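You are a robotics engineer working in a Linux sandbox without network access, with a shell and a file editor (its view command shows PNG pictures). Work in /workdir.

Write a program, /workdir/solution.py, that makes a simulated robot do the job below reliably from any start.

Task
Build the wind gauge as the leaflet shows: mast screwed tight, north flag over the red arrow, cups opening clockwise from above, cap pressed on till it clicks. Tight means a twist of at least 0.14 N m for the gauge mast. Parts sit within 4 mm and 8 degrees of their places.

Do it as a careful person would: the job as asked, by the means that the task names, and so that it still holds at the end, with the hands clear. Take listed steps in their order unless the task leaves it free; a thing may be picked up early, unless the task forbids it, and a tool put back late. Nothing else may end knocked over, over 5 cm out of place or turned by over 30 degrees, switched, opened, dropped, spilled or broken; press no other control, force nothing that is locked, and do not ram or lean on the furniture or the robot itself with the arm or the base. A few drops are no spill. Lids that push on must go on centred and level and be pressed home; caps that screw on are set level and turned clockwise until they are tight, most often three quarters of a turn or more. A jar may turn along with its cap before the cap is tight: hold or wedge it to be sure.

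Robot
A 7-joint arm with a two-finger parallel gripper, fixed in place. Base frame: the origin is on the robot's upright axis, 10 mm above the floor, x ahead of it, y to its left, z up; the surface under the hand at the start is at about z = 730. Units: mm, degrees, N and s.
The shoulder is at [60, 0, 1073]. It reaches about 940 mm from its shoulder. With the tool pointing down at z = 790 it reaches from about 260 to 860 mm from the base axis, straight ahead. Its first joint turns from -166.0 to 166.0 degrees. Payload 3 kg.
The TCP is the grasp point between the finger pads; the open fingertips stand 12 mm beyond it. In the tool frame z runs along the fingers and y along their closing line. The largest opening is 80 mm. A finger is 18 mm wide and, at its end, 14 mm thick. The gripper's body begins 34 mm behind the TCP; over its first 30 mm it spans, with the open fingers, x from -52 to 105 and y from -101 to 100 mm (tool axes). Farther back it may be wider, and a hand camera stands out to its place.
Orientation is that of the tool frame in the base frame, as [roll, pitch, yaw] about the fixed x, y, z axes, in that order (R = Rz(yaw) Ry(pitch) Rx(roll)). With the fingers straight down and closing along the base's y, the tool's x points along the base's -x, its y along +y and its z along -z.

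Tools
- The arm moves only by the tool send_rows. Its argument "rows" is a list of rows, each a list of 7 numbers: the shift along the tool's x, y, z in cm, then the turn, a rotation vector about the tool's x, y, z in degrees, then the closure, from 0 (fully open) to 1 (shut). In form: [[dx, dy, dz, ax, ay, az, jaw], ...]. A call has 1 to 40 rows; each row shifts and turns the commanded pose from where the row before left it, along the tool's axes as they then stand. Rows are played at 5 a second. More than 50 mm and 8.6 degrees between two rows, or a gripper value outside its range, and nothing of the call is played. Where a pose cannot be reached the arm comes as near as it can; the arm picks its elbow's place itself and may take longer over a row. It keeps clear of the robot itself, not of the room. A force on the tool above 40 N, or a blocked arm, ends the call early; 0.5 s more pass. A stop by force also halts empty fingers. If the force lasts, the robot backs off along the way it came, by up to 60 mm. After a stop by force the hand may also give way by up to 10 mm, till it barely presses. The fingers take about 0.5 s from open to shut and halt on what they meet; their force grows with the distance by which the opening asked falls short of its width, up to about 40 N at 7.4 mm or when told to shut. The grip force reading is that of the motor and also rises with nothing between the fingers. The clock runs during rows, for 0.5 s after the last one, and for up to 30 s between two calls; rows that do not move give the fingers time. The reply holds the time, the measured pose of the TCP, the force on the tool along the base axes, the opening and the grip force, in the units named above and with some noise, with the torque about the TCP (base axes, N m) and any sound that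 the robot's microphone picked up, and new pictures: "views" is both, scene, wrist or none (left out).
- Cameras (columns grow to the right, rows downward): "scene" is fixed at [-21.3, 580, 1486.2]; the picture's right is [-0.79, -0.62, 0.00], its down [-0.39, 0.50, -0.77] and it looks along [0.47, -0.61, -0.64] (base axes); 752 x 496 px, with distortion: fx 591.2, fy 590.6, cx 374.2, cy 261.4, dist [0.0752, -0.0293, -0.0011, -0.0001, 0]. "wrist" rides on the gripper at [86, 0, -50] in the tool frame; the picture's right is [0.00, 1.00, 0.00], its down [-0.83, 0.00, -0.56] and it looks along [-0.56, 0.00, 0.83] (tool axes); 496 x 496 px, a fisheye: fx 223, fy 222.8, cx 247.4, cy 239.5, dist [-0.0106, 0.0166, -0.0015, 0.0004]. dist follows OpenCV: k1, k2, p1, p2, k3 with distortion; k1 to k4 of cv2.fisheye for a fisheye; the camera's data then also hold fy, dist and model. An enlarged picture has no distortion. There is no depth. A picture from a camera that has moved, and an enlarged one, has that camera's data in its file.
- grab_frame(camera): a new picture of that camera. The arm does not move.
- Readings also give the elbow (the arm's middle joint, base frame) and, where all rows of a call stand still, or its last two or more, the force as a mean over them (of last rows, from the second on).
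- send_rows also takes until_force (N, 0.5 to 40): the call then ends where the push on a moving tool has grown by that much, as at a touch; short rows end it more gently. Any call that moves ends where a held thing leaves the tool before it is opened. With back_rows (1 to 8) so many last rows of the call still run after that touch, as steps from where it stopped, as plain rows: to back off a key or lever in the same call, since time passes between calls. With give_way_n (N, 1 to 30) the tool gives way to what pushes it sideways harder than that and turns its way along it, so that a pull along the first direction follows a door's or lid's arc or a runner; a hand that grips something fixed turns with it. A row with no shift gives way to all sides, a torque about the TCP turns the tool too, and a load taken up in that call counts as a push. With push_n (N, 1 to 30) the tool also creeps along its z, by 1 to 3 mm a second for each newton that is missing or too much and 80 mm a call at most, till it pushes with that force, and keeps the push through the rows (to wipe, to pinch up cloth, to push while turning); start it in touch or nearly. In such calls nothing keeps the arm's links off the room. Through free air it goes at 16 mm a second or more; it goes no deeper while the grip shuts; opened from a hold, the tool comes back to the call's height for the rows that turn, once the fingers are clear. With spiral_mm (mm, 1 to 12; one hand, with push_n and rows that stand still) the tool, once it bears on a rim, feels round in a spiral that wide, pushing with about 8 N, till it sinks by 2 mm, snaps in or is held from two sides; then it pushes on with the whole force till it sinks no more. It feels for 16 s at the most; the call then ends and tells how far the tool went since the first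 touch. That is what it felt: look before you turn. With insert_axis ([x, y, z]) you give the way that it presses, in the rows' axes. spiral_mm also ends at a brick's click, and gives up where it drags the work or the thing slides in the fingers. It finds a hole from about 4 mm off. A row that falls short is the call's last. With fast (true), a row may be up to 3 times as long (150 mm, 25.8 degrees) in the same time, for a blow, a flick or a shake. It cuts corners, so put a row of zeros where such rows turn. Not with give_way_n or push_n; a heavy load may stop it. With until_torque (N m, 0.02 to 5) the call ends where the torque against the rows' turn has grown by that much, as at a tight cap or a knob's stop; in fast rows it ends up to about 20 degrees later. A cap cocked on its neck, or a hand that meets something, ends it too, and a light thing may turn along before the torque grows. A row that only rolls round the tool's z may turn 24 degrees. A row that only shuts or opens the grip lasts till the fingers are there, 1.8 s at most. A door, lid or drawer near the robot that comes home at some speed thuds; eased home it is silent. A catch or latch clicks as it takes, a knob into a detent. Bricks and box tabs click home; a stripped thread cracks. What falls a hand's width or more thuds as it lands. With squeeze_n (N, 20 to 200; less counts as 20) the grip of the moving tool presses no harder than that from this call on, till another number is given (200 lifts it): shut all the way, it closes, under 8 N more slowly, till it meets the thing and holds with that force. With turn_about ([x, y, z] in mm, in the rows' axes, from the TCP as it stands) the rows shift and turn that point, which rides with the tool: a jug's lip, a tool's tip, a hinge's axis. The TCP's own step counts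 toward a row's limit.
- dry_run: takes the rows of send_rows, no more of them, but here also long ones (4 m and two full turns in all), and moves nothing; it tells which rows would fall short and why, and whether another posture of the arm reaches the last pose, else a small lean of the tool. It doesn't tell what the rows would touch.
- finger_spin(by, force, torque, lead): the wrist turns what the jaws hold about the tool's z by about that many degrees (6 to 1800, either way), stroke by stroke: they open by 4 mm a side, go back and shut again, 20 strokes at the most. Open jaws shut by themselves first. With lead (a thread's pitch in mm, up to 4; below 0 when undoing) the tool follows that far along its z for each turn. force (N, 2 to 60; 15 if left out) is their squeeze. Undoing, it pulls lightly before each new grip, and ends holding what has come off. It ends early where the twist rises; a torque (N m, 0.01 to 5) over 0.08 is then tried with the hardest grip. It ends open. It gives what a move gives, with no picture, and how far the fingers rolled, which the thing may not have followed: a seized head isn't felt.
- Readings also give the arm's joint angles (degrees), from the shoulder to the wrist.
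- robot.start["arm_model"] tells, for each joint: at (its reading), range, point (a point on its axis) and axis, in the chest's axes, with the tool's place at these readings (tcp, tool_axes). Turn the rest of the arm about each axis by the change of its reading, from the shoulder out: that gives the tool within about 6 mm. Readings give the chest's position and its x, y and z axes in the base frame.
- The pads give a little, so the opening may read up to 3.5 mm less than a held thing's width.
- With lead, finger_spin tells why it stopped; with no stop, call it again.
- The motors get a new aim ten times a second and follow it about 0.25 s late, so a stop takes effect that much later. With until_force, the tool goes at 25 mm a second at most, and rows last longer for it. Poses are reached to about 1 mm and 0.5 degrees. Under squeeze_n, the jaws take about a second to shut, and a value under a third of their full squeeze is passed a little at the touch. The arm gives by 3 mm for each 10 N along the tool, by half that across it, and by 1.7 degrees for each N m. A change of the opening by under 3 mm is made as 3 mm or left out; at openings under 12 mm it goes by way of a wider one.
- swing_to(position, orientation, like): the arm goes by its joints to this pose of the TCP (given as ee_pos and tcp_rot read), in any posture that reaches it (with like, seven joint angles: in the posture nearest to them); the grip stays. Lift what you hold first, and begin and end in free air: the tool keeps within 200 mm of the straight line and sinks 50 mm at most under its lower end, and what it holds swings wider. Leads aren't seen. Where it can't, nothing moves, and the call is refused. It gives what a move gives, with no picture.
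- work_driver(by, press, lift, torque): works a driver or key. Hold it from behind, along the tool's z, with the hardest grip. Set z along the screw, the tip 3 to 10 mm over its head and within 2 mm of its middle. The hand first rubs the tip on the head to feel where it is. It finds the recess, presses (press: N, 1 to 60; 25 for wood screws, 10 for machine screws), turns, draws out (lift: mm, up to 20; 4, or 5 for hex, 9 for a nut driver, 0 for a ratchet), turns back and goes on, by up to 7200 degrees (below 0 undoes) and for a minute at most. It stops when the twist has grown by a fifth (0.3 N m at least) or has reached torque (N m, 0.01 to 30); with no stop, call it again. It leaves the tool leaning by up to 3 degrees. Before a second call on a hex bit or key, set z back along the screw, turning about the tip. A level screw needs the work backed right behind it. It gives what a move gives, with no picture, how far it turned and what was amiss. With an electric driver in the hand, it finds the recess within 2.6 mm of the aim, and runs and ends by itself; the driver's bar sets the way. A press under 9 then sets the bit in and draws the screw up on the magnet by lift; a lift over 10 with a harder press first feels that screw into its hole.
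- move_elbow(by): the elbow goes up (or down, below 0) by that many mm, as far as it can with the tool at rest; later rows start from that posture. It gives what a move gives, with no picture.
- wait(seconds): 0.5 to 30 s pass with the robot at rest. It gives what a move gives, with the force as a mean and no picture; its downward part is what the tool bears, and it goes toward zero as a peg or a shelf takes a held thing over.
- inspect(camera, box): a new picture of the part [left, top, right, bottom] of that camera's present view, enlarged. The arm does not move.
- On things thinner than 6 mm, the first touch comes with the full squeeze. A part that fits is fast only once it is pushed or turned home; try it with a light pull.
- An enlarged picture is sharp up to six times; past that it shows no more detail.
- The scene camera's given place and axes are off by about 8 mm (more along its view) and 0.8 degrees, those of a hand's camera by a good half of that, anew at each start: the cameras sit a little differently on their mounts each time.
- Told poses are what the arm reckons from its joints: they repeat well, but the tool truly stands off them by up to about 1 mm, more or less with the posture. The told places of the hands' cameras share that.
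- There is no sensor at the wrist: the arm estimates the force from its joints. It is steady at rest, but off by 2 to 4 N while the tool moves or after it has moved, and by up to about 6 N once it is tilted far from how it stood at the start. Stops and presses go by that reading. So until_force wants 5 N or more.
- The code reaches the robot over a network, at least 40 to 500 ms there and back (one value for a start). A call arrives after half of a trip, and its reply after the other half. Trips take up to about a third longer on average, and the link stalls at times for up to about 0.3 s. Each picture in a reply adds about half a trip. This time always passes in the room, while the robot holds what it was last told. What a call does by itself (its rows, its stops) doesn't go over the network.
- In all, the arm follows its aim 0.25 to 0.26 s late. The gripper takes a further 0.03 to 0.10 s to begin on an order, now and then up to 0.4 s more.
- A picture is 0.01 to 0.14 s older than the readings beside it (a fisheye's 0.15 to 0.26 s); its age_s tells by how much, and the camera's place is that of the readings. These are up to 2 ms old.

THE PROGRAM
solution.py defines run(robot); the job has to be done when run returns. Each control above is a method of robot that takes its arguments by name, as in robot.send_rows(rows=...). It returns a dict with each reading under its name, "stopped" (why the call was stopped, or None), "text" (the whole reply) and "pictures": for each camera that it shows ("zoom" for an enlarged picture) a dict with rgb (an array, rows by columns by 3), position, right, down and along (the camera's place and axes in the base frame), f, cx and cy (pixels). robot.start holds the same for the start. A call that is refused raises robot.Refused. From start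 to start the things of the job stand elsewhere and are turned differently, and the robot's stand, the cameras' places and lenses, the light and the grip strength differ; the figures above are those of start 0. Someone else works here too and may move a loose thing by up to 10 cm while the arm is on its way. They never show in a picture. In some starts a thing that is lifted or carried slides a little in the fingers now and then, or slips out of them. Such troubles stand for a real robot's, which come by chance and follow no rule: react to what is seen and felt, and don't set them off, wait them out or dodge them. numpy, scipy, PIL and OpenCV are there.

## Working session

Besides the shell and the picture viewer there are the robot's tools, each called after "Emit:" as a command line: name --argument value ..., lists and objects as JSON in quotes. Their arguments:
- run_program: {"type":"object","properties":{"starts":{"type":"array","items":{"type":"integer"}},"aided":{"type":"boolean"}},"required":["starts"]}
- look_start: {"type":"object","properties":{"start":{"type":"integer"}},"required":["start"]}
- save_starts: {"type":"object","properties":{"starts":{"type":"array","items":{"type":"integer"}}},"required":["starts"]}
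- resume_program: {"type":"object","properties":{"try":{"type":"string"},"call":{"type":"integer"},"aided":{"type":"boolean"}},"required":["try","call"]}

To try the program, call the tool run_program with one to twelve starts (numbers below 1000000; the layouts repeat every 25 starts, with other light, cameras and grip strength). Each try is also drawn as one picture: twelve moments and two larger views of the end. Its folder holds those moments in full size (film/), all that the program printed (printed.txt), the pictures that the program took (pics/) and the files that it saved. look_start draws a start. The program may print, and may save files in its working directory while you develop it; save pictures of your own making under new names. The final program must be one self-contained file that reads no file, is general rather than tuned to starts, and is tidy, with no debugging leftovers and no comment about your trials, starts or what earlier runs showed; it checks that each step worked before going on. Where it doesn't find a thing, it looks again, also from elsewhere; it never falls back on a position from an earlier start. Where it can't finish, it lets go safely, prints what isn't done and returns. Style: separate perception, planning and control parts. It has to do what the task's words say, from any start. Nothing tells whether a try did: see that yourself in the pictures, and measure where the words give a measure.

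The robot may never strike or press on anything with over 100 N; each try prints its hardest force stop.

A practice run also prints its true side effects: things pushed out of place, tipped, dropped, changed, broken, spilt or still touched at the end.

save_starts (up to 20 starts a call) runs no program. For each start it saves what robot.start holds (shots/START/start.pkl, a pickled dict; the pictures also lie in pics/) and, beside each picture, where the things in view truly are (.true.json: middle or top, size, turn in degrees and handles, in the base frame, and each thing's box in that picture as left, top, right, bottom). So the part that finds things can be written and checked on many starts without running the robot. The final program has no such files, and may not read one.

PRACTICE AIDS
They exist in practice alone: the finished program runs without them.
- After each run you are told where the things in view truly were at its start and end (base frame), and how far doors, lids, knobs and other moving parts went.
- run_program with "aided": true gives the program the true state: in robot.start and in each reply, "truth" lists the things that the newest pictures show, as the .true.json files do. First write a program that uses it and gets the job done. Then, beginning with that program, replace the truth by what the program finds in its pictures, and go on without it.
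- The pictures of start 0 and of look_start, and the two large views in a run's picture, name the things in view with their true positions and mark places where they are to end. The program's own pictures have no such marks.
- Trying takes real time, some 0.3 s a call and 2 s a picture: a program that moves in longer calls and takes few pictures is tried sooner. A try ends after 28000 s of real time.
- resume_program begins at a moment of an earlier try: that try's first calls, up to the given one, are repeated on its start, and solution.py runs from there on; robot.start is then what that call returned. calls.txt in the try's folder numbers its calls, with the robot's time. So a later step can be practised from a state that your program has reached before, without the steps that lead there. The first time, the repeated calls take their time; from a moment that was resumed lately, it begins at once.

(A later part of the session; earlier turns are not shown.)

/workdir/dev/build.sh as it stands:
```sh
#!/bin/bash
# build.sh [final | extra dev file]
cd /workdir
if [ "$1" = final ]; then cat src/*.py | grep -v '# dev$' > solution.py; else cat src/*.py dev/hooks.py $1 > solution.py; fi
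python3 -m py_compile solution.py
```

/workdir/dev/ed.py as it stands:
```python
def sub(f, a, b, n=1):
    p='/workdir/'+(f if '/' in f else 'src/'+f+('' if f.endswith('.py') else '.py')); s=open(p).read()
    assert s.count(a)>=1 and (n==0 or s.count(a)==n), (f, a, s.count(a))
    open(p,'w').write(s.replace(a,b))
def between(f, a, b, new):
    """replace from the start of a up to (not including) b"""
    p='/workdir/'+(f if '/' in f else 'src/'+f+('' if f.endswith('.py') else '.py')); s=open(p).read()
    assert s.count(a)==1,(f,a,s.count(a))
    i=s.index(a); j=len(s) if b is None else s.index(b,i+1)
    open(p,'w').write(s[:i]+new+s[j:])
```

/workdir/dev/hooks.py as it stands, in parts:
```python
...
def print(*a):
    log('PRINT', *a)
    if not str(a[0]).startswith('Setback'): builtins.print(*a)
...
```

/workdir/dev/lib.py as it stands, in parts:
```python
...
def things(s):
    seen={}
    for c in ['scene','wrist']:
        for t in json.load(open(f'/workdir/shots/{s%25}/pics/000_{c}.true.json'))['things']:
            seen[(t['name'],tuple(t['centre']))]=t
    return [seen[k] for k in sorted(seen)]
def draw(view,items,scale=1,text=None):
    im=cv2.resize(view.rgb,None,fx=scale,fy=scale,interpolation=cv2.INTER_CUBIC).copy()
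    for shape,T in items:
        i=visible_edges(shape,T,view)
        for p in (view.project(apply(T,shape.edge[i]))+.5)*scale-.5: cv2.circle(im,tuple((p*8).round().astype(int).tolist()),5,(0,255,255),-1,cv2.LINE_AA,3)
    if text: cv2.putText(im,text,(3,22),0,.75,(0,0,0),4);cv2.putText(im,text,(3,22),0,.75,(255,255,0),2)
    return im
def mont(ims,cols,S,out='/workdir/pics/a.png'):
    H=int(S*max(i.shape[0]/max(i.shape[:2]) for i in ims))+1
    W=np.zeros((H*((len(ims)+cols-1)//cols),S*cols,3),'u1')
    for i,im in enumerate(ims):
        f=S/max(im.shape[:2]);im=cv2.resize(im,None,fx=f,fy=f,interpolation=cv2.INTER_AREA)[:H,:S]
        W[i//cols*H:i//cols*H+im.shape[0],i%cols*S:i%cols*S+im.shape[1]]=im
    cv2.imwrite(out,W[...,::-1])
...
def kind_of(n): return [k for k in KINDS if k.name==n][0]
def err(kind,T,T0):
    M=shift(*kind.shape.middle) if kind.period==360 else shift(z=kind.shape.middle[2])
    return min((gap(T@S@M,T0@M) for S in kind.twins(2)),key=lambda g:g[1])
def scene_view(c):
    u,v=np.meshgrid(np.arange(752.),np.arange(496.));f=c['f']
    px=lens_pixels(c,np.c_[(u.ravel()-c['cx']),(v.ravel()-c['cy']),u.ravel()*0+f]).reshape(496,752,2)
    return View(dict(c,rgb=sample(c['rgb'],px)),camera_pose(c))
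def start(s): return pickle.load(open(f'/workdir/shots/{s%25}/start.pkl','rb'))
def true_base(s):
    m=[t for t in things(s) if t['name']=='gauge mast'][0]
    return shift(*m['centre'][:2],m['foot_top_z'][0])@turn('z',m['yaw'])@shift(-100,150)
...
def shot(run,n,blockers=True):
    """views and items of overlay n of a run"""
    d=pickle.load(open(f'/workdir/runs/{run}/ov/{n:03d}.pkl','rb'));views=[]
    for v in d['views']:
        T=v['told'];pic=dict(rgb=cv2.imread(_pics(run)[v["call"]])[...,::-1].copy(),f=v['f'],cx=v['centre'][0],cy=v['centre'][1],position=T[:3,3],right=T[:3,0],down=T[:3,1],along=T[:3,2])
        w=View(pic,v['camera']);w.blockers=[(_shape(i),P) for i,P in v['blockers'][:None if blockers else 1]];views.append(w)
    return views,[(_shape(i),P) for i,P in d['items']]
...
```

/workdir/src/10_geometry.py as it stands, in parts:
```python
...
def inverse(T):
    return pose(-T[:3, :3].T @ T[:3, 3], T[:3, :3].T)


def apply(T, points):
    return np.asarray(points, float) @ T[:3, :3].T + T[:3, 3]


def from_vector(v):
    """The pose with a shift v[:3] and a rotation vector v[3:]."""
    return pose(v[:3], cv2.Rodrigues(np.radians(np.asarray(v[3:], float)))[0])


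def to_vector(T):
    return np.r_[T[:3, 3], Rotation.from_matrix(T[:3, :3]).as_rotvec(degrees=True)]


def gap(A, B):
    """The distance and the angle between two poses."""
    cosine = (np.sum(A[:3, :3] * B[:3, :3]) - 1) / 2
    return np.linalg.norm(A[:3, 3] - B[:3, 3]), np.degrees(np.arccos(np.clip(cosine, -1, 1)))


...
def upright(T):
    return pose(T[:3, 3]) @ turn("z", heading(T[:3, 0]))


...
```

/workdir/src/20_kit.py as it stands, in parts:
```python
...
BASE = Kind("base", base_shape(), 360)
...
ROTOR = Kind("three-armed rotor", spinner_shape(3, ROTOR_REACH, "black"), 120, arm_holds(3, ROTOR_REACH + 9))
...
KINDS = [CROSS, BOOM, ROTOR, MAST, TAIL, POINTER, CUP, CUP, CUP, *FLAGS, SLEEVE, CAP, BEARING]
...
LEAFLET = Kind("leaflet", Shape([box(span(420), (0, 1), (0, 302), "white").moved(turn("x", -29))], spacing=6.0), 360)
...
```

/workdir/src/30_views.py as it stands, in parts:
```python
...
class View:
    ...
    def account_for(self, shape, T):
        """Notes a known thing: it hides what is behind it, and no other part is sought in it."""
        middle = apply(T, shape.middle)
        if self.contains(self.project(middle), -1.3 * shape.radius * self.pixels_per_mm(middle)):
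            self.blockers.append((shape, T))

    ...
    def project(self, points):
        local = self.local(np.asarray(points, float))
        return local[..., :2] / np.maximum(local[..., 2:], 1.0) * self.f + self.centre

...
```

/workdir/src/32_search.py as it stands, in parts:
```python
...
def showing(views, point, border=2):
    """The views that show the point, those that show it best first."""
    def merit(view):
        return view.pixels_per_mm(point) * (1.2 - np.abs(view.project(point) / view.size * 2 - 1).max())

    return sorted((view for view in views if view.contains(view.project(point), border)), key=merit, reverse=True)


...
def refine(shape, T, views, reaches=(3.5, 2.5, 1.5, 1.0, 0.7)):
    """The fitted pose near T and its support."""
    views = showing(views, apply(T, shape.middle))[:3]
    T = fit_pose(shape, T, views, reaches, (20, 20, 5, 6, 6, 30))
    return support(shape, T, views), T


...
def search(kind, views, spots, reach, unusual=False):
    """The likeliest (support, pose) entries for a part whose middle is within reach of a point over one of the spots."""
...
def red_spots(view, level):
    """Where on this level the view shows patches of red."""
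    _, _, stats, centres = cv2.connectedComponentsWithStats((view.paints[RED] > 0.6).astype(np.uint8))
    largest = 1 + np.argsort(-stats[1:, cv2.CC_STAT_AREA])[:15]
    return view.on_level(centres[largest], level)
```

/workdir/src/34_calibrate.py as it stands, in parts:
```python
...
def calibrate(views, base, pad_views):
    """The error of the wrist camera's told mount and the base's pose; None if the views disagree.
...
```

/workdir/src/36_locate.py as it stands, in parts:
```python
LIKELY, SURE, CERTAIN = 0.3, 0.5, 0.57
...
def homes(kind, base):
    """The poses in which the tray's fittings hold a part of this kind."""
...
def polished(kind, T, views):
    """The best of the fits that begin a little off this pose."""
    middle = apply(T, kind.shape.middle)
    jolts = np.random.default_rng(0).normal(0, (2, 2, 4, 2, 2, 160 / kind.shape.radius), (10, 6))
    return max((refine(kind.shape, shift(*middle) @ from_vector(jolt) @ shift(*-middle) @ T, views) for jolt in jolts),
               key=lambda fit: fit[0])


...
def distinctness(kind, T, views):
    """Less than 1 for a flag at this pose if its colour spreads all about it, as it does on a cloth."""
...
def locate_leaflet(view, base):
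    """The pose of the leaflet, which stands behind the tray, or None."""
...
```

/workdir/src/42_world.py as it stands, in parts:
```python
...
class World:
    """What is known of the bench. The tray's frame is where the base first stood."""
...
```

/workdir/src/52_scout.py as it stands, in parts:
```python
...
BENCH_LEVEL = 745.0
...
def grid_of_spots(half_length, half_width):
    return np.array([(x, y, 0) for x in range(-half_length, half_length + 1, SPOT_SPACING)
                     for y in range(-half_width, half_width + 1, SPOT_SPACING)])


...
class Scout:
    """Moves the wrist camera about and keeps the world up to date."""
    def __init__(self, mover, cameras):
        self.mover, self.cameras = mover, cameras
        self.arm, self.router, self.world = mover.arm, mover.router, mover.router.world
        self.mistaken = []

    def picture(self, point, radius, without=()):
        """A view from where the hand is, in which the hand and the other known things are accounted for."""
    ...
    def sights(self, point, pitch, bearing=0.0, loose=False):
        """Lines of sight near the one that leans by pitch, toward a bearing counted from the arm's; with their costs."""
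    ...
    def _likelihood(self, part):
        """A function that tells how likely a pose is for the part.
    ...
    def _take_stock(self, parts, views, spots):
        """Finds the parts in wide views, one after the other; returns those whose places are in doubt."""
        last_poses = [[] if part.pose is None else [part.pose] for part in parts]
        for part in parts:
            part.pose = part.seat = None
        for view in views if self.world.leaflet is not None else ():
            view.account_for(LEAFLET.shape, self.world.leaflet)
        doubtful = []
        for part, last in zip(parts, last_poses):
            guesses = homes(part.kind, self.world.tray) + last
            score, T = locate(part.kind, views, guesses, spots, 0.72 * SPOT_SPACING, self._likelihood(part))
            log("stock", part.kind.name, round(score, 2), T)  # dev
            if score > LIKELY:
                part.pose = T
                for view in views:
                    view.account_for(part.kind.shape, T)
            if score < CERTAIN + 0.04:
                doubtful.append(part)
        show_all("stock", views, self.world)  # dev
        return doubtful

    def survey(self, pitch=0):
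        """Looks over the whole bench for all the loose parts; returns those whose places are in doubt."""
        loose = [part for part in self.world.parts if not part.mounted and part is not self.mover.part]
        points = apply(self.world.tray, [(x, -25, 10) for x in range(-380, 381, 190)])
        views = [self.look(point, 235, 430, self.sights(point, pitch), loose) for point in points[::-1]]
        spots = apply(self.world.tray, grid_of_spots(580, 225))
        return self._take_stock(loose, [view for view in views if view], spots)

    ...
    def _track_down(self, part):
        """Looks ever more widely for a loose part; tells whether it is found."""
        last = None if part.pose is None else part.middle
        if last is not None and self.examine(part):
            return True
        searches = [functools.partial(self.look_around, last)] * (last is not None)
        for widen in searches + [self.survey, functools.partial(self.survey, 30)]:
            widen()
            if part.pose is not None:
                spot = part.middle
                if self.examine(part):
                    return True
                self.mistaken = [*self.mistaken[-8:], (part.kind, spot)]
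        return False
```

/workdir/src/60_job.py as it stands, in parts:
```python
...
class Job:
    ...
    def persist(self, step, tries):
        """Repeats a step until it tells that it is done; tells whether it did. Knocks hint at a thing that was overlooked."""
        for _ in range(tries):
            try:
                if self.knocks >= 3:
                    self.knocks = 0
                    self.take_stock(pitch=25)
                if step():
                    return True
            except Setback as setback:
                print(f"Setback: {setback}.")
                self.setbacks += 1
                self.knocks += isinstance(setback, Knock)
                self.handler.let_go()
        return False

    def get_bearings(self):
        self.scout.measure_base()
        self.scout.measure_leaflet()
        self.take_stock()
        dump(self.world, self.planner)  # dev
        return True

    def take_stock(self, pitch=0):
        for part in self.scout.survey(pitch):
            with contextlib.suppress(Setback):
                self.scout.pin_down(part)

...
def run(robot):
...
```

```bash
cd /workdir && cat > dev/basetest.py <<'E'
exec(open('/workdir/dev/lib.py').read())
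from multiprocessing import Pool
def f(s):
    c=start(s)['pictures']['scene'];v=scene_view(c);t=time.time()
    fits=search(BASE,[v],red_spots(v,BENCH_LEVEL),55)
    return s,round(fits[0][0],2),np.round(gap(upright(fits[0][1]),true_base(s))).tolist(),round(time.time()-t)
def g(run):
    views,items=shot(run,1);old=items[0][1];E0=inverse(views[0].told)@views[0].camera
    for v in views: v.camera=v.told
    t=time.time();r=calibrate(views,old@from_vector([6,-5,8,0,0,1.5]),[])
    out=[run,None if r is None else np.round(gap(r[1],old),1).tolist(),round(time.time()-t)]
    views,items=shot(run,2);t=time.time();T=locate_leaflet(views[0],old)
    out+=[None if T is None or not items else np.round(gap(T,items[0][1]),1).tolist(),round(time.time()-t)]
    return out
p=Pool(2)
print(p.map(f,range(25),1))
for o in p.map(g,sys.argv[1:],1): print(o)
E
timeout 570 python3 dev/basetest.py $(ls runs | grep '^027_start'); ls runs/027_start52/ov | grep w | head -3
```

```text
[(0, 0.78, [15.0, 0.0], 2), (1, 0.83, [13.0, 0.0], 1), (2, 0.8, [13.0, 0.0], 2), (3, 0.8, [11.0, 1.0], 1), (4, 0.81, [17.0, 0.0], 2), (5, 0.81, [18.0, 0.0], 1), (6, 0.87, [26.0, 0.0], 1), (7, 0.89, [7.0, 0.0], 2), (8, 0.84, [23.0, 0.0], 1), (9, 0.65, [31.0, 0.0], 2), (10, 0.89, [28.0, 0.0], 2), (11, 0.87, [8.0, 0.0], 2), (12, 0.86, [22.0, 0.0], 1), (13, 0.88, [10.0, 0.0], 1), (14, 0.83, [45.0, 1.0], 1), (15, 0.78, [31.0, 0.0], 1), (16, 0.87, [14.0, 0.0], 2), (17, 0.84, [14.0, 0.0], 1), (18, 0.84, [31.0, 0.0], 2), (19, 0.7, [16.0, 1.0], 2), (20, 0.88, [14.0, 0.0], 1), (21, 0.84, [16.0, 0.0], 2), (22, 0.85, [13.0, 0.0], 1), (23, 0.81, [12.0, 0.0], 1), (24, 0.83, [9.0, 1.0], 1)]
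['027_start51', [0.1, 0.0], 3, [0.0, 0.0], 1]
['027_start52', [0.5, 0.0], 3, [0.3, 0.0], 1]
['027_start53', [0.2, 0.0], 3, [0.0, 0.0], 1]
['027_start57', [0.4, 0.1], 3, [0.1, 0.0], 1]
['027_start61', [0.2, 0.0], 3, [0.0, 0.0], 1]
['027_start62', [0.1, 0.0], 3, [0.0, 0.0], 1]
['027_start65', [0.2, 0.1], 3, [0.0, 0.0], 1]
['027_start66', [0.4, 0.1], 3, [3.0, 0.1], 1]
['027_start68', [0.3, 0.0], 3, [0.4, 0.0], 1]
['027_start69', [0.1, 0.1], 3, [0.0, 0.0], 1]
['027_start70', [0.0, 0.0], 3, [0.1, 0.0], 0]
['027_start73', [0.4, 0.1], 3, [0.0, 0.0], 1]
w0100.pkl
w0256.pkl
w0304.pkl
```

```bash
cd /workdir && cat > /tmp/e.py <<'E'
exec(open('/workdir/dev/ed.py').read())
sub('52_scout','''        self.mistaken = []
''','''        self.mistaken = []
        self.slants = itertools.cycle(((0, 0), (25, 0), (30, 70), (30, -70)))
''')
sub('52_scout','''        """Finds the parts in wide views, one after the other; returns those whose places are in doubt."""
        last_poses = [[] if part.pose is None else [part.pose] for part in parts]
''','''        """Finds the parts in wide views, one after the other; returns those whose places are in doubt.

        A doubtful fit doesn't overrule where a part was last seen.
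        """
        last_poses = [part.pose for part in parts]
''')
sub('52_scout','''            guesses = homes(part.kind, self.world.tray) + last
''','''            guesses = homes(part.kind, self.world.tray) + [last] * (last is not None)
''')
sub('52_scout','''            if score > LIKELY:
                part.pose = T
                for view in views:
                    view.account_for(part.kind.shape, T)
            if score < CERTAIN + 0.04:
                doubtful.append(part)
''','''            part.pose = T if score > LIKELY else None
            if score < CERTAIN + 0.04:
                doubtful.append(part)
                part.pose = part.pose if last is None else last
            for view in views if part.pose is not None else ():
                view.account_for(part.kind.shape, part.pose)
''')
sub('52_scout','''    def survey(self, pitch=0):
        """Looks over the whole bench for all the loose parts; returns those whose places are in doubt."""
''','''    def survey(self):
        """Looks over the whole bench, each time at another slant; returns the loose parts whose places are in doubt."""
        slant = next(self.slants)
''')
sub('52_scout','self.sights(point, pitch), loose) for point in points[::-1]','self.sights(point, *slant), loose) for point in points[::-1]')
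sub('52_scout','[self.survey, functools.partial(self.survey, 30)]','[self.survey] * 2')
sub('60_job','self.take_stock(pitch=25)','self.take_stock()')
sub('60_job','''    def take_stock(self, pitch=0):
        for part in self.scout.survey(pitch):''','''    def take_stock(self):
        for part in self.scout.survey():''')
E
python3 /tmp/e.py; dev/build.sh
cat > dev/surveytest.py <<'E'
exec(open('/workdir/dev/lib.py').read())
from multiprocessing import Pool
def log(*a):
    if os.environ.get("V") and a[0]=="stock" and len(a)==4 and os.environ["V"] in a[1]: print(a[1],a[2],None if a[3] is None else to_vector(a[3]).round())
show_all=log
def f(run):
    s=int(run.split('start')[1])
    n=[int(l.split('#')[1].split()[0]) for l in open(f'runs/{run}/log.txt') if '#' in l and 'stock' in l][0]
    V,_=shot(run,n);S=Scout.__new__(Scout);B=shot(run,1)[1][0][1];W=World(B);S.world=W;S.mistaken=[]
    it=shot(run,2)[1];W.leaflet=it[0][1] if it else None
    for v in V:
        v.blockers=[b for b in v.blockers if not any(b[0] is k.shape for k in KINDS+[LEAFLET])]
    t=time.time();dub=S._take_stock(W.parts,V,apply(W.tray, grid_of_spots(580,225)))
    bad=[];M=true_base(s)@inverse(B)
    for p in W.parts:
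        d=min(np.linalg.norm(apply(M,p.middle)-t_['centre']) for t_ in things(s)+[dict(name=p.kind.name,centre=(0,0,0))] if t_['name']==p.kind.name) if p.pose is not None else -1
        if not 0<=d<8 and not (p.kind is ROTOR and 0<d<35): bad.append((p.kind.name,round(d)))
    print(run,bad,'doubt',[p.kind.name for p in dub],'%.0fs'%(time.time()-t),flush=True)
Pool(2).map(f,sys.argv[1:],1)
E
(python3 dev/surveytest.py $(ls runs | grep -E '^02[67]_start') > /tmp/survey.txt 2>&1; python3 dev/examtest.py '.' 027 > /tmp/exam.txt 2>&1) & sleep 575; cat /tmp/survey.txt
```

```text
026_start29 [] doubt ['wind cup'] 328s
026_start30 [] doubt [] 117s
026_start25 [] doubt [] 478s
026_start31 [] doubt [] 111s
```

```bash
cd /workdir && cat dev/examtest.py dev/falltest.py; cat src/44_planner.py
```

```text
exec(open('/workdir/dev/lib.py').read())
from multiprocessing import Pool
import re
def one(c):
    run,call,n,name,old=c;views,items=shot(run,n)
    if not items: return None
    kind=kind_of(name);T=items[0][1];W=world_at(run,max(call,300))[0]
    for p in W.parts: p.pose=None
    sc=Scout.__new__(Scout);sc.world=W;sc.mistaken=[]
    t=time.time();spot=np.r_[apply(T,kind.shape.middle)[:2],W.tray[2,3]]
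    s,P=locate(kind,views,[T],[spot],30,sc._likelihood(W.part(kind)),0.8)
    return run,n,name,old,s,err(kind,P,T) if P is not None else (99,99),time.time()-t,T[2,2],P[2,2] if P is not None else 0
cs=[]
for r in sys.argv[2:]:
    for d in sorted(glob.glob(f'/workdir/runs/{r}_start*')):
        for l in open(d+'/log.txt'):
            m=re.match(r'(\d+) \d+ #(\d+) examine (.*) ([\d.]+)$',l.strip())
            if m and re.search(sys.argv[1],m[3]) and 0.3<float(m[4])<(0.8 if 'cap' not in m[3] else 2): cs.append((os.path.basename(d),int(m[1]),int(m[2]),m[3],float(m[4])))
res=[r for r in Pool(2).map(one,cs,1) if r]
for run,n,name,old,s,e,t,a,b in res:
    if e[0]>1 or e[1]>3: print(run,n,name,old,'%.2f'%s,np.round(e,1),'%.0fs'%t,'%.1f %.1f'%(a,b))
print(len(res),np.mean([r[6] for r in res]))
exec(open('/workdir/dev/lib.py').read())
from multiprocessing import Pool
def desc(t):
    part=t.part;a=part.pose@t.grip.tool;b=t.goal.pose@t.grip.tool
    return '%s c%.0f %+d>%+d'%('R' if t.grip.hold.is_rough else 'h%d'%[h is t.grip.hold for h in part.kind.holds].index(True),t.cost,angle_between(a[:3,2],-UP)*np.sign(a[2,0]),angle_between(b[:3,2],-UP)*np.sign(b[2,0]))
def nm(p): return p.kind.name.split()[0 if 'flag' in p.kind.name else -1][:3]
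def settle(W,P,t):
    t.part.pose=t.goal.pose;t.part.seat=t.goal.seat
    if not t.goal.seat:
        k=t.part.kind;rests=[r for r in k.rests+k.falls if not k.has_tenon or r[2,2]<.5]
        up=max((t.goal.pose[:3,:3]@(rest@S)[2,:3] for rest in rests for S in k.twins(5)),key=lambda v:v[2])
        t.part.pose=set_down(k.shape,from_vector(np.r_[0,0,0,unit(np.cross(up,UP))*angle_between(up,UP)])@pose(axes=t.goal.pose[:3,:3]),np.r_[t.part.middle[:2],W.tray[2,3]])
def setup(name,seed):
    rng=np.random.default_rng(seed);s=SETS[seed%len(SETS)]
    W,K,R,P=world_of(s);A=Assembly(P)
    steps=list(A.steps);idx=[i for i,p in enumerate(steps) if nm(p)==name];i=idx[seed%len(idx)];part=steps[i]
    for p in steps[:i]: p.seat=A.seats(p)[0];p.pose=p.seat.pose;p.mounted=True
    if part.kind in FLAGS and part.kind is not SOUTH: f=W.part(SOUTH);f.seat=A.free_racks(f)[0];f.pose=f.seat.pose
    k=part.kind;rests=[r for r in (k.falls or k.rests) if r[2,2]>-.9 and (r[2,2]<.5 or not k.has_tenon)] or k.rests
    ob=W.obstacles(without=(part,))
    while True:
        T=set_down(k.shape,turn('z',rng.uniform(0,360))@rests[rng.integers(len(rests))],apply(W.tray,(rng.normal(0,170),rng.uniform(-200,100),0)))
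        if ob.clearance(k.shape,shift(z=3)@T,3)>2: break
    part.pose=T;return W,K,R,P,A,part,s
def job(a):
    name,seed=a;W,K,R,P,A,part,s=setup(name,seed);t0=time.time()
    o='%s/%d L%d %s:'%(name,seed,s,apply(inverse(W.tray),part.middle)[:2].round().astype(int));ok=False
    for k in range(6):
        seats=A.seats(part);t=A.next_transfer(part,seats)
        if t is None: o+=' NONE';break
        ok=t.part is part and t.goal.seat in seats
        o+=' '+('' if ok else t.goal.seat.carrier.kind.name.split()[-1]+' ' if t.goal.seat else 'park ')+('' if t.part is part else '['+nm(t.part)+'] ')+desc(t)+','
        A.cleared.add((t.part,part));settle(W,P,t);t.part.mounted=False
        if ok: break
    print(('ok  ' if ok else 'BAD ')+o,'%.0fs'%(time.time()-t0),flush=True)
if __name__=='__main__':
    a,b=map(int,sys.argv[2].split('-'))
    Pool(2).map(job,[(n,s) for n in sys.argv[1].split(',') for s in range(a,b)],1)


# =============================================================================
# Planning: ways for the hand
# =============================================================================

MARGIN, ARM_MARGIN = 0.8, 12.0
FREE_AIR = 20.0
PAD_MIDDLE, FINGERTIP = 3.0, 12.0
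HEADROOM = 12.0


@dataclass
class Load:
    """The jaws' opening, and the shape that they hold with its pose in the tool frame."""
    opening: float
    shape: Shape = None
    held: np.ndarray = None

    def clearance(self, obstacles, tool, enough):
        least = obstacles.clearance(hand_shape(round(self.opening)), tool, enough)
        return least if self.shape is None else obstacles.clearance(self.shape, tool @ self.held, least)


@dataclass
class Approach:
    """Tool poses joined by straight lines, from free air to the work, and the posture at the first."""
    poses: list
    posture: np.ndarray


def way_out(tool):
    """The most upward direction along the pads' faces."""
    closing = tool[:3, 1]
    return unit(UP - closing[2] * closing)


class Router:
    """Finds ways from free air to the work, and swings through free air."""

    def __init__(self, kinematics, world):
        self.kinematics, self.world = kinematics, world
        self.refused = []

    def arm_room(self, obstacles, posture, enough):
        """By how much the forearm and the wrist exceed their margin, up to enough."""
        (points,), (axes,), _ = self.kinematics.chain(posture)
        forearm = pose(points[5], np.c_[np.cross(axes[5], axes[4]), axes[5], axes[4]])
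        wrist = pose(points[5], np.c_[np.cross(axes[6], axes[5]), -axes[5], axes[6]])
        return obstacles.clearance(WRIST, wrist, obstacles.clearance(FOREARM, forearm, enough + ARM_MARGIN)) - ARM_MARGIN

    def room(self, obstacles, postures, load):
        """The clearance of the arm, the hand and its load in each posture, up to FREE_AIR."""
        return (self.arm_room(obstacles, posture, load.clearance(obstacles, tool, FREE_AIR))
                for posture, tool in zip(np.atleast_2d(postures), self.kinematics.chain(postures)[2]))

    def is_free(self, obstacles, posture, load):
        return next(self.room(obstacles, posture, load)) > FREE_AIR - 0.01

    def follow(self, posture, tool):
        """The posture after a short straight move to this pose, or None where the arm can't follow."""
        (after,), (reached,) = self.kinematics.solve(tool, posture)
        return after if reached and np.abs(after - posture).max() < 30 else None

    def gate(self, tool, posture, load):
        """The nearest pose in free air that a straight move reaches, with its posture; or None."""
        near, wide = self.world.obstacles(), self.world.obstacles(cluttered=True)
        inward = unit((self.kinematics.shoulder - tool[:3, 3]) * (1, 1, 0))
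        outward = unit((tool[:3, 3] - self.world.tray[:3, 3]) * (1, 1, 0))
        least, least_for_arm = load.clearance(near, tool, 4.0) - 0.6, self.arm_room(near, posture, 0.0) - 2
        ways = [(way, posture) for way in unit([UP, UP - tool[:3, 2], -tool[:3, 2], 2 * UP + inward, UP + outward])]
        for length in np.arange(0, 330, 8.0):
            open_ways = []
            for way, posture in ways:
                T = shift(*way * length) @ tool
                posture = self.follow(posture, T) if load.clearance(near, T, 4.0) >= least else None
                if posture is not None and self.arm_room(near, posture, 0.0) >= least_for_arm:
                    if self.is_free(wide, posture, load):
                        return T, posture
                    open_ways.append((way, posture))
            ways = open_ways
        return None

    def approach(self, tool, posture, lift, load):
        """The way to a tool pose that ends with a move against the vector lift, or None."""
        hover = shift(*lift) @ tool
        obstacles = self.world.obstacles()
        for share in np.linspace(0, 1, 4):
            posture = self.follow(posture, shift(*lift * share) @ tool)
            if posture is None or self.arm_room(obstacles, posture, 0.0) < -2:
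                return None
        gate = self.gate(hover, posture, load)
        return gate and Approach([gate[0], hover, tool], gate[1])

    def raised(self, posture):
        """Postures with the tool higher up and nearer to the robot."""
        tool = self.kinematics.tool_at(posture)
        inward = (self.kinematics.shoulder - tool[:3, 3]) * (1, 1, 0)
        pull = unit(inward) * np.clip(np.linalg.norm(inward) - 480, -60, 150)
        targets = [shift(*UP * rise + share * pull) @ tool for rise in (50, 120, 200, 280) for share in (0, 1)]
        postures, reached = self.kinematics.solve(np.array(targets), [posture] * len(targets))
        return list(postures[reached])

    def swings(self, start, end, load):
        """The postures through which the arm best swings from start to end, or None. A load is kept over the tray."""
        obstacles = self.world.obstacles(cluttered=True)
        least = min(14.0, *(room - 1 for room in self.room(obstacles, [start, end], load)))
        nodes = [start, end] + self.raised(start) + self.raised(end) + self.raised((start + end) / 2)

        @functools.lru_cache(maxsize=None)
        def is_clear(a, b):
            if any(np.abs(nodes[a] - first).max() < 6 and np.abs(nodes[b] - last).max() < 15 for first, last in self.refused):
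                return False
            distance, angle = gap(self.kinematics.tool_at(nodes[a]), self.kinematics.tool_at(nodes[b]))
            count = int(max(distance / 15 + angle / 6, np.abs(nodes[a] - nodes[b]).max() / 4)) + 3
            return all(room >= least for room in self.room(obstacles, np.linspace(nodes[a], nodes[b], count), load))

        @functools.lru_cache(maxsize=None)
        def cost(a, b):
            effort = 25 + np.linalg.norm((nodes[a] - nodes[b]) * JOINT_EFFORT)
            if load.shape is None:
                return effort
            places = apply(inverse(self.world.tray), self.kinematics.chain(np.linspace(nodes[a], nodes[b], 7))[2][:, :3, 3])
            return effort * (1 + np.maximum(TRAY_FRONT + 60 - places[:, 1], 0).mean() / 30)

        paths = [(0, *stops, 1) for count in range(3) for stops in itertools.permutations(range(2, len(nodes)), count)]
        for path in sorted(paths, key=lambda path: sum(map(cost, path, path[1:]))):
            if all(is_clear(a, b) for a, b in zip(path, path[1:])):
                return [nodes[k] for k in path[1:]]
        return None

    def viewpoints(self, point, distance, sights, mount, start, load):
        """Postures in free air from which the wrist camera sees the point, the best first.

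        sights holds (direction of sight, cost) pairs; mount is the camera's pose in the tool frame.
        """
        obstacles = self.world.obstacles(cluttered=True)
        tools, costs = [], []
        for sight, cost in sights:
            for bearing in heading(point - self.kinematics.shoulder) + np.arange(0, 360, 90):
                across = unit(np.cross(sight, turn("z", bearing)[:3, 0]))
                camera = pose(point - distance * sight, np.c_[np.cross(across, sight), across, sight])
                tools.append(camera @ turn("y", 20) @ shift(*-mount[:3, 3]))
                costs.append(cost)
        options = [(cost + self.kinematics.strain(found[0])[0] + np.linalg.norm((found[0] - start) * JOINT_EFFORT) / 100, found[0])
                   for cost, found in zip(costs, self.kinematics.postures(tools)) if len(found)]
        for _, posture in sorted(options, key=lambda option: option[0]):
            if self.is_free(obstacles, posture, load):
                yield posture


# =============================================================================
# Planning: grips, and transfers of a part from where it lies to where it belongs
# =============================================================================

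@dataclass
class Grip:
    """How the hand takes a part: the tool's pose in the part's frame, and the opening on the way there."""
    hold: Hold
    tool: np.ndarray
    opening: float
    cost: float


@dataclass
class Goal:
    """A pose for a part, reached straight down from lift mm above; without a seat, it is on the tray."""
    pose: np.ndarray
    lift: float
    cost: float = 0.0
    seat: Seat = None


@dataclass
class Transfer:
    part: Part
    grip: Grip
    goal: Goal
    cost: float
    way_in: Approach = None


def release_opening(hold):
    return float(np.clip(hold.width + 8, 13, 80))


def seat_goals(kind, seats, cost=0.0):
    return [Goal(seat.pose @ shift(z=drop) @ twin, seat.depth - drop + HEADROOM, cost + drop / 20, seat)
            for seat in seats for twin in kind.twins() for drop in seat.drops]


def parking_goals(poses, costs=itertools.repeat(0.0)):
    """A part that lay askew may have to be let go a little above the tray."""
    return [Goal(shift(z=drop) @ T, 20, cost + drop / 3) for T, cost in zip(poses, costs) for drop in (0.6, 2, 4, 7, 11)]


def bite(points):
    """How far inside the pads' outline these points of the tool frame lie."""
    return np.minimum(9 - np.abs(points[:, 0]), np.minimum(points[:, 2] + 5.3, FINGERTIP - points[:, 2]))


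class Planner:
    """Chooses grips that suit both ends of a transfer."""
    LEANS = range(-80, 81, 5)

    def __init__(self, router):
        self.router, self.kinematics, self.world = router, router.kinematics, router.world
        self.shunned = []

    def grips(self, kind, T, obstacles):
        """The grips on a part at this pose that leave the hand clear of the obstacles."""
        own = apply(T, kind.shape.cloud)
        grips = []
        for hold, flip in itertools.product(kind.holds, (1, -1)):
            frame = T @ hold.frame
            closing, out = flip * frame[:3, 1], way_out(frame)
            if abs(closing[2]) > 0.8:
                continue
            axes = np.c_[np.cross(closing, -out), closing, -out]
            for lean, (x, z, cost) in itertools.product(self.LEANS, hold.anchors):
                tool = pose(apply(frame, (x, 0, z)), axes) @ turn("y", lean) @ shift(z=-PAD_MIDDLE)
                if not self.kinematics.may_reach(tool):
                    continue
                for spare, penalty in ((12, 0), (6, 0.7)):
                    opening = max(hold.width + spare, 13.0)
                    clear = self._backed_off(tool, out, opening, obstacles)
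                    weakness = None if clear is None else self._weakness(hold, frame, clear, own)
                    if weakness is not None:
                        overhang = max(np.linalg.norm((own.mean(axis=0) - clear[:3, 3])[:2]) - 28, 0)
                        grips.append(Grip(hold, inverse(T) @ clear, opening, cost + penalty + weakness + abs(lean) / 50 + overhang / 25))
                        break
        return grips

    def rough_grips(self, kind, T, obstacles):
        """Level grips across a part's bulk in all directions, which do to move it to a better place."""
        own = apply(T, kind.shape.cloud)
        middle = own.mean(axis=0)
        inward = unit((self.kinematics.shoulder - middle) * (1, 1, 0))
        points = [(middle, 0), ((middle + T[:3, 3]) / 2, 0), (middle + 7 * inward, 2), (middle + 13 * inward, 5)]
        grips = []
        for (point, cost), yaw, lean in itertools.product(points, range(0, 360, 8), range(-20, 61, 8)):
            tool = shift(*point) @ turn("z", yaw) @ UPSIDE_DOWN @ turn("y", lean) @ shift(z=-PAD_MIDDLE)
            local = apply(inverse(tool), own)
            across = np.r_[local[np.abs(local[:, 0]) < 11, 1], 0]
            tool, opening = tool @ shift(y=(across.min() + across.max()) / 2), np.ptp(across) + 10
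            tool = self._backed_off(tool, UP, opening, obstacles) if opening <= 80 and self.kinematics.may_reach(tool) else None
            if tool is not None:
                local = apply(inverse(tool), own)
                caught = np.sum(bite(local) > 0.5)
                slack = np.ptp(across) - np.ptp(np.r_[local[bite(local) > 3, 1], 0])
                if caught >= 12 and hand_shape(round(opening)).distance(local).min() > MARGIN:
                    hold = Hold(inverse(T) @ tool, np.ptp(across), squeeze=LIGHT_SQUEEZE)
                    grips.append(Grip(hold, hold.frame, opening, 3 + cost + 60 / caught + slack / 10 + abs(lean) / 50))
        return grips

    @staticmethod
    def _backed_off(tool, out, opening, obstacles):
        """The tool's pose drawn back just far enough to clear the obstacles, or None."""
        back = 0.0
        for _ in range(6):
            T = shift(*out * back) @ tool
            lack = MARGIN - obstacles.clearance(hand_shape(round(opening)), T, MARGIN)
            if lack < 0.05:
                return T
            back += lack / out[2]
            if back > 16:
                break
        return None

    @staticmethod
    def _weakness(hold, frame, tool, own):
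        """The cost of a small touch between the pads and the part; None where the hand can't hold it so."""
        back = inverse(tool)
        points = apply(back @ frame, np.insert(hold.patch, 1, 0, axis=1))
        depths = bite(points)
        size = np.linalg.norm(np.ptp(points[depths > 0], axis=0)) if depths.max() > 1.5 else 0
        if size < 2.5 or hand_shape(round(hold.width) + 3).distance(apply(back, own)).min() < 0.3:
            return None
        return 12 / size + 2 / depths.max()

    def _ease(self, tools, openings, obstacles, lifts, margin=MARGIN - 0.2):
        """For each tool pose how hard it is to work there; None where it can't be done."""
        results = [None] * len(tools)
        tight = {}
        for k, (tool, opening, moves) in enumerate(zip(tools, openings, lifts)):
            if tool[2, 2] < -0.08 - 0.04 * margin and self.kinematics.may_reach(tool):
                hand = hand_shape(round(opening))
                if obstacles.clearance(hand, tool, MARGIN) > margin:
                    steps = [shift(*move * share) @ tool for move in moves
                             for share in np.linspace(0, 1, int(np.linalg.norm(move) / 8) + 2)[1:]]
                    least = min(obstacles.clearance(hand, T, 4.0) for T in steps)
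                    setbacks = sum(np.all(np.less(gap(tool, T), (25, 22))) for T in self.shunned)
                    if least > margin and setbacks < 3:
                        tight[k] = (4 - least) / 3 + 2 * setbacks
        for k, found in zip(tight, self.kinematics.postures([tools[k] for k in tight])):
            for posture in found:
                room = self.router.arm_room(obstacles, posture, 20.0)
                if room > margin:
                    results[k] = tight[k] + (20 - room) / 20 + self.kinematics.strain(posture)[0]
                    break
        return results

    def _reachable(self, grips, T, obstacles):
        tools = [T @ grip.tool for grip in grips]
        eases = self._ease(tools, [grip.opening for grip in grips], obstacles, [[30 * way_out(tool)] for tool in tools])
        return sorted((replace(grip, cost=grip.cost + ease) for grip, ease in zip(grips, eases) if ease is not None),
                      key=lambda grip: grip.cost)

    def picks(self, part, rough=False):
        """The grips with which the arm can take the part, the best first."""
        obstacles = self.world.obstacles(without=(part,))
        grips = (self.rough_grips if rough else self.grips)(part.kind, part.pose, obstacles)
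        return self._reachable(grips, part.pose, obstacles)

    def placements(self, part, grips, goals, enough=12, **options):
        """Transfers that bring the part to a goal with one of the grips, the best first."""
        obstacles = self.world.obstacles(without=(part,))
        pairs = sorted((Transfer(part, grip, goal, grip.cost + goal.cost) for grip in grips for goal in goals), key=lambda t: t.cost)
        found = []
        for first in range(0, min(len(pairs), 20000), 200):
            batch = pairs[first:first + 200]
            if len(found) >= enough and found[enough - 1].cost < batch[0].cost + 0.5:
                break
            tools = [t.goal.pose @ t.grip.tool for t in batch]
            eases = self._ease(tools, [release_opening(t.grip.hold) for t in batch], obstacles,
                               [[t.goal.lift * UP, 25 * way_out(tool)] for t, tool in zip(batch, tools)], **options)
            found += [replace(t, cost=t.cost + ease) for t, ease in zip(batch, eases) if ease is not None]
            found.sort(key=lambda t: t.cost)
        return found

    def way_to_pick(self, part, grip):
        tool = part.pose @ grip.tool
        return self.way(tool, 30 * way_out(tool), Load(grip.opening))

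    def way_to_place(self, transfer):
        load = Load(transfer.grip.hold.width, transfer.part.kind.shape, inverse(transfer.grip.tool))
        with self.world.supposing(transfer.part):
            return self.way(transfer.goal.pose @ transfer.grip.tool, transfer.goal.lift * UP, load)

    def way(self, tool, lift, load):
        ways = (self.router.approach(tool, posture, lift, load) for posture in self.kinematics.postures([tool])[0])
        return next(filter(None, ways), None)

    def _ways_down(self, tools, opening):
        """The ways down to these poses of the empty hand, the easiest first."""
        eases = self._ease(tools, [opening] * len(tools), self.world.obstacles(), [[30 * UP]] * len(tools))
        ranked = sorted((ease, k) for k, ease in enumerate(eases) if ease is not None)
        return filter(None, (self.way(tools[k], 30 * UP, Load(opening)) for _, k in ranked))

    def ways_from_above(self, T, opening):
        """Ways for the empty hand to a pose's origin, pointing down its z."""
        return self._ways_down([T @ turn("z", yaw) @ UPSIDE_DOWN for yaw in range(0, 360, 15)], opening)

    def ways_from_aside(self, T, opening, sweep):
        """Ways for the pads to either side of a pose's origin, from which the hand can sweep clockwise about its z."""
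        obstacles = self.world.obstacles()

        def arc(tool):
            return [T @ turn("z", -angle) @ inverse(T) @ tool for angle in np.linspace(0, sweep, 5)]

        def arm_follows(way):
            posture, (gate, _, tool) = way.posture, way.poses
            for step in [shift(*(gate - tool)[:3, 3] * share) @ tool for share in np.linspace(1, 0, 8)] + arc(tool):
                posture = self.router.follow(posture, step)
                if posture is None or self.router.arm_room(obstacles, posture, 0.0) < -2:
                    return False
            return True

        tools = [T @ turn("z", yaw) @ UPSIDE_DOWN @ turn("y", lean) @ shift(z=-PAD_MIDDLE)
                 for yaw in range(0, 360, 2) for lean in (-60, -55, 80)]
        tools = [tool for tool in tools if all(Load(opening).clearance(obstacles, step, 2.0) > 1.5 for step in arc(tool))]
        return filter(arm_follows, self._ways_down(tools, opening))

    def direct(self, part, grips, goals):
        """The best transfer of the part to one of the goals, or None."""
        ways = {}
        for transfer in self.placements(part, grips, goals)[:40]:
            if id(transfer.grip) not in ways:
                ways[id(transfer.grip)] = self.way_to_pick(part, transfer.grip)
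            transfer.way_in = ways[id(transfer.grip)]
            if transfer.way_in and self.way_to_place(transfer):
                return transfer
        return None

    def free_spots(self, part, count=7):
        """Clear places on the tray for the part, the handiest first."""
        spots = apply(self.world.tray, [(x, y, 0) for x in range(-400, 401, 20) for y in range(-170, 81, 20)])
        points = np.concatenate(self.world.obstacles(without=(part,)).clouds)
        tall = np.r_[points[points[:, 2] > self.world.tray[2, 3] + 35], apply(self.world.base.pose, circle(100, 0))]
        room = cKDTree(np.r_[points, tall][:, :2]).query(spots[:, :2])[0] - part.kind.shape.radius
        elbow_room = cKDTree(tall[:, :2]).query(spots[:, :2])[0]
        reach = np.linalg.norm((spots - self.kinematics.shoulder)[:, :2], axis=1)
        merit = np.minimum(room, 40) / 20 + np.minimum(elbow_room, 150) / 50 - np.abs(reach - 500) / 120
        chosen = []
        for k in np.argsort(-merit):
            if room[k] > 8 and len(chosen) < count and all(np.linalg.norm(spots[k] - other) > 70 for other in chosen):
                chosen.append(spots[k])
        return chosen

    def parking_poses(self, part, rest):
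        """The part's poses at free places and in various directions, for one way of resting."""
        return [set_down(part.kind.shape, turn("z", yaw) @ rest, spot) for spot in self.free_spots(part) for yaw in range(0, 360, 30)]

    @staticmethod
    def tray_rests(kind):
        """The ways in which a part is laid on the tray: one with a tenon on its face."""
        return [rest for rest in kind.rests + kind.falls if abs(rest[2, 1]) > 0.9] if kind.has_tenon else kind.rests

    def staged(self, part, grips, goals):
        """The best transfer to a free place from which another grip brings the part to a goal, or None."""
        obstacles = self.world.obstacles(without=(part,))
        ground = Obstacles(obstacles.blocks, obstacles.clouds[-1:])
        poses, costs = [], []
        for family in filter(None, (self.parking_poses(part, rest) for rest in self.tray_rests(part.kind) if grips)):
            finals = {}
            for transfer in self.placements(part, self.grips(part.kind, family[0], ground), goals, enough=30)[:40]:
                if len(finals) < 12 and id(transfer.grip) not in finals and self.way_to_place(transfer):
                    finals[id(transfer.grip)] = replace(transfer.grip, cost=transfer.cost)
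            for T in family:
                reachable = self._reachable(list(finals.values()), T, obstacles)
                if reachable:
                    cost = reachable[0].cost + 1.5 / len(reachable)
                    poses += [T] + [T @ teeter for teeter in part.kind.teeters]
                    costs += [cost] + [cost + 3] * len(part.kind.teeters)
        return self.direct(part, thinned(np.array(grips), 40), parking_goals(poses, costs))

    def tipped(self, part, grips):
        """The best transfer that lays an upturned part on its side, from where it can be set upright; or None."""
        if part.pose[2, 2] > -0.9 or part.kind.period:
            return None
        leaning = [grip for grip in grips if 35 < angle_between(grip.tool[:3, 2], UP) < 55]
        poses = [T @ twin for T in self.parking_poses(part, ON_SIDE)[:36] for twin in part.kind.twins()]
        return self.direct(part, thinned(np.array(leaning), 9), parking_goals(poses))

    def aside(self, part, stands=()):
        """The best transfer to one of the stands or to any other free place, or None."""
        def elsewhere(rests):
            poses = [T for rest in rests for T in self.parking_poses(part, rest)
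                     if np.linalg.norm(apply(T, part.kind.shape.middle) - part.middle) > 60]
            return parking_goals(poses, np.linspace(0, 2, len(poses)))

        grips = thinned(np.array(self.picks(part)), 40)
        transfer = self.direct(part, grips, seat_goals(part.kind, stands)) if part.kind.has_tenon else None
        if transfer or part.seat:
            return transfer
        return (self.direct(part, grips, elsewhere(self.tray_rests(part.kind)))
                or self.direct(part, self.picks(part, rough=True)[:40], elsewhere([pose(axes=part.pose[:3, :3])])))

    def toward(self, part, goals):
        """The next transfer on the part's way to a goal, or None. Where no one grip does, it is first laid down elsewhere."""
        grips = self.picks(part)
        return (self.direct(part, grips, goals) or self.staged(part, grips, goals) or self.tipped(part, grips)
                or (self.aside(part) if len(grips) < 15 else None))
```

```bash
ps aux --sort=-%cpu | head -6 | cut -c1-160; sleep 540; cat /tmp/survey.txt
```

```text
USER       PID %CPU %MEM    VSZ   RSS TTY      STAT START   TIME COMMAND
root      5377  0.7  0.0      0     0 ?        I    03:39   4:13 [kdamond.0]
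root         1  0.5  0.3  66828 14820 ?        S<Ll Jan03   5:17 /process_api --firecracker-init --addr 0.0.0.0:2024 --max-ws-buffer-size 32768 --block-local-co
026_start29 [] doubt ['wind cup'] 328s
026_start30 [] doubt [] 117s
026_start25 [] doubt [] 478s
026_start31 [] doubt [] 111s
026_start33 [('east flag', 348)] doubt ['east flag'] 129s
026_start34 [] doubt ['vane pointer'] 110s
026_start35 [('wind cup', 9)] doubt [] 111s
026_start38 [] doubt [] 114s
026_start39 [] doubt ['vane pointer'] 219s
026_start42 [] doubt ['vane pointer', 'wind cup'] 224s
026_start46 [] doubt [] 137s
```

```bash
cd /workdir && grep -a "stock east\|examine east" runs/026_start33/log.txt | cut -c1-120 | head; grep -a "stock" runs/026_start25/log.txt | cut -c1-60 | head -18;  grep -a "stock vane pointer" runs/026_start{34,39,42}/log.txt | cut -c1-100; sleep 500; cat /tmp/survey.txt | tail -n +12
```

```text
37 329 stock east flag 0.64 [543 497 753 -1 -0 87]
464 1652 #65 examine east flag 0.78
37 92 stock compass cross 0.92 [588 294 740 0 -0 72]
37 103 stock vane boom 0.90 [395 214 741 -0 -0 153]
37 128 stock three-armed rotor 0.83 [600 80 740 0 -0 4]
37 128 stock gauge mast 0.83 [453 -208 740 -0 0 -87]
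37 134 stock vane tail 0.72 [467 -317 755 3 3 -86]
37 139 stock vane pointer 0.70 [477 -436 754 1 -0 -87]
37 254 stock wind cup 0.74 [691 -274 749 5 -125 -125]
37 363 stock wind cup 0.74 [545 -476 750 77 -56 -56]
37 758 stock wind cup 0.78 [736 -474 764 -72 83 -33]
37 760 stock north flag 0.83 [665 -422 748 76 -77 -64]
37 767 stock east flag 0.82 [690 -105 746 54 59 80]
37 769 stock south flag 0.79 [550 -362 747 78 -74 -62]
37 772 stock west flag 0.63 [726 -368 751 5 4 69]
37 773 stock spacer sleeve 0.74 [502 -13 741 -0 -0 -0]
37 775 stock mast cap 0.87 [396 73 741 0 -0 -6]
37 776 stock brass bearing 0.90 [497 100 740 0 0 -26]
37 776 #3 stock
62 868 stock east flag 0.00 None
runs/026_start34/log.txt:37 113 stock vane pointer 0.60 [533 -390 760 0 -1 -84]
runs/026_start39/log.txt:37 104 stock vane pointer 0.57 [679 93 760 2 -2 -38]
runs/026_start42/log.txt:37 336 stock vane pointer 0.54 [719 201 756 2 -2 -41]
026_start49 [] doubt [] 117s
027_start51 [] doubt [] 113s
027_start52 [] doubt ['north flag', 'brass bearing'] 121s
027_start53 [] doubt [] 144s
027_start57 [] doubt ['vane pointer'] 102s
027_start61 [] doubt [] 103s
027_start62 [] doubt [] 110s
027_start65 [] doubt [] 103s
027_start66 [] doubt [] 126s
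```

```bash
cd /workdir && cat > /tmp/t2.py <<'E'
exec(open('/workdir/dev/lib.py').read())
ims=[]
for run,name in (('026_start33','east flag'),('027_start52','north flag'),('027_start52','brass bearing')):
    V,items=shot(run,3);kind=kind_of(name);B=shot(run,1)[1][0][1];W=World(B)
    T=[P for s,P in items if s is kind.shape][0]
    for v in V: v.blockers=[b for b in v.blockers if b[0] is not kind.shape]
    S=Scout.__new__(Scout);S.world=W;S.mistaken=[]
    for p in W.parts:
        c=[P for s,P in items if s is p.kind.shape]
        p.pose=c[0] if c else None
    s,P=refine(kind.shape,T,V);m=apply(P,kind.shape.middle)
    print(run,name,'%.2f'%s,'lik',S._likelihood(W.part(kind))(P),'dist',distinctness(kind,P,V),apply(inverse(B),m),apply(P,kind.shape.corners)[:,2].min()-B[2,3],len(showing(V,m)))
    spots=apply(B,grid_of_spots(580,225));spots=spots[np.argsort(np.linalg.norm(spots-m,axis=1))[:4]]
    print([(round(s,2),np.round(err(kind,Q,P))) for s,Q in search(kind,V,spots,36)[:3]])
    for v in showing(V,m)[:2]:
        x,y=v.project(m).astype(int);im=draw(v,[(kind.shape,P)],2);ims.append(im[max(0,2*y-150):2*y+150,max(0,2*x-150):2*x+150])
mont(ims,6,300)
E
python3 /tmp/t2.py
```

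```text
026_start33 east flag 0.63 lik 1.0 dist 1.0 [ 44.81 105.83  25.04] -1.5533986150777537 3
[(0.53, array([8., 5.])), (0.27, array([5., 6.])), (0.26, array([ 9., 37.]))]
027_start52 north flag 0.88 lik 1.0 dist 1.0 [419.48 107.89   9.6 ] -0.37407870228707907 2
[(0.54, array([ 3., 22.])), (0.49, array([12., 32.])), (0.49, array([ 23., 177.]))]
027_start52 brass bearing 0.53 lik 0.7707303011372524 dist 1.0 [418.02 251.71   7.07] -4.350851570420559 1
[(0.3, array([18., 89.])), (0.29, array([23., 83.])), (0.27, array([ 6., 86.]))]
```

View /workdir/pics/a.png

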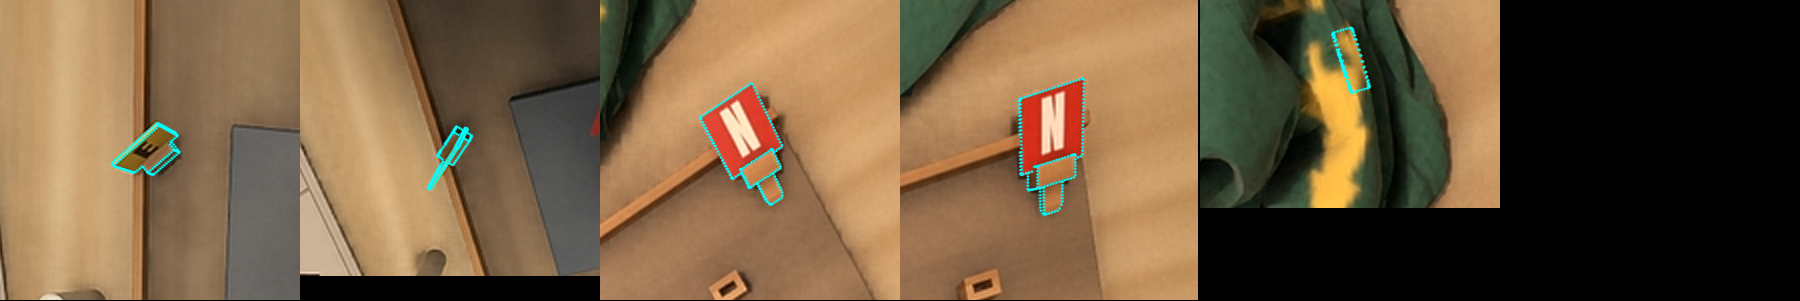

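```bash
cd /workdir && cat > /tmp/t2.py <<'E'
exec(open('/workdir/dev/lib.py').read())
ims=[]
for run,name in (('026_start33','east flag'),):
    V,items=shot(run,3);kind=kind_of(name);B=shot(run,1)[1][0][1];W=World(B)
    T=[P for s,P in items if s is kind.shape][0]
    for v in V: v.blockers=[b for b in v.blockers if b[0] is not kind.shape]
    S=Scout.__new__(Scout);S.world=W;S.mistaken=[]
    for p in W.parts:
        c=[P for s,P in items if s is p.kind.shape]
        p.pose=c[0] if c else None
    for v in V:
        bl=v.blockers[1:];del v.blockers[1:]
        for b in bl: v.account_for(*b)
    s,P=refine(kind.shape,T,V);m=apply(P,kind.shape.middle)
    spots=apply(B,grid_of_spots(580,225));L=S._likelihood(W.part(kind))
    fits=search(kind,V,spots,36)
    for s,Q in fits[:6]:
        s2,Q2=polished(kind,Q,V)
        print(round(s,2),round(s2,2),L(Q),distinctness(kind,Q,V),np.round(err(kind,Q,P)),np.round(err(kind,Q2,P)))
        m=apply(Q,kind.shape.middle)
        for v in showing(V,m)[:1]:
            x,y=v.project(m).astype(int);im=draw(v,[(kind.shape,Q)],2);ims.append(im[max(0,2*y-150):2*y+150,max(0,2*x-150):2*x+150])
mont(ims,6,300)
E
python3 /tmp/t2.py; tail -n 4 /tmp/survey.txt
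```

```text
0.51 0.64 1.0 1.0 [7. 6.] [1. 1.]
0.45 0.45 0.8224672004471996 0.8812500000000001 [381.  71.] [380.  71.]
0.42 0.42 0.8356765286591075 1.0 [374.  29.] [374.  31.]
0.37 0.38 0.9096547990686392 0.9750000000000001 [344.  80.] [344.  84.]
0.35 0.37 0.75 0.9750000000000001 [396. 104.] [397. 106.]
0.31 0.33 0.8313010088523439 0.9750000000000001 [383.  87.] [380.  89.]
027_start62 [] doubt [] 110s
027_start65 [] doubt [] 103s
027_start66 [] doubt [] 126s
027_start68 [] doubt [] 108s
```

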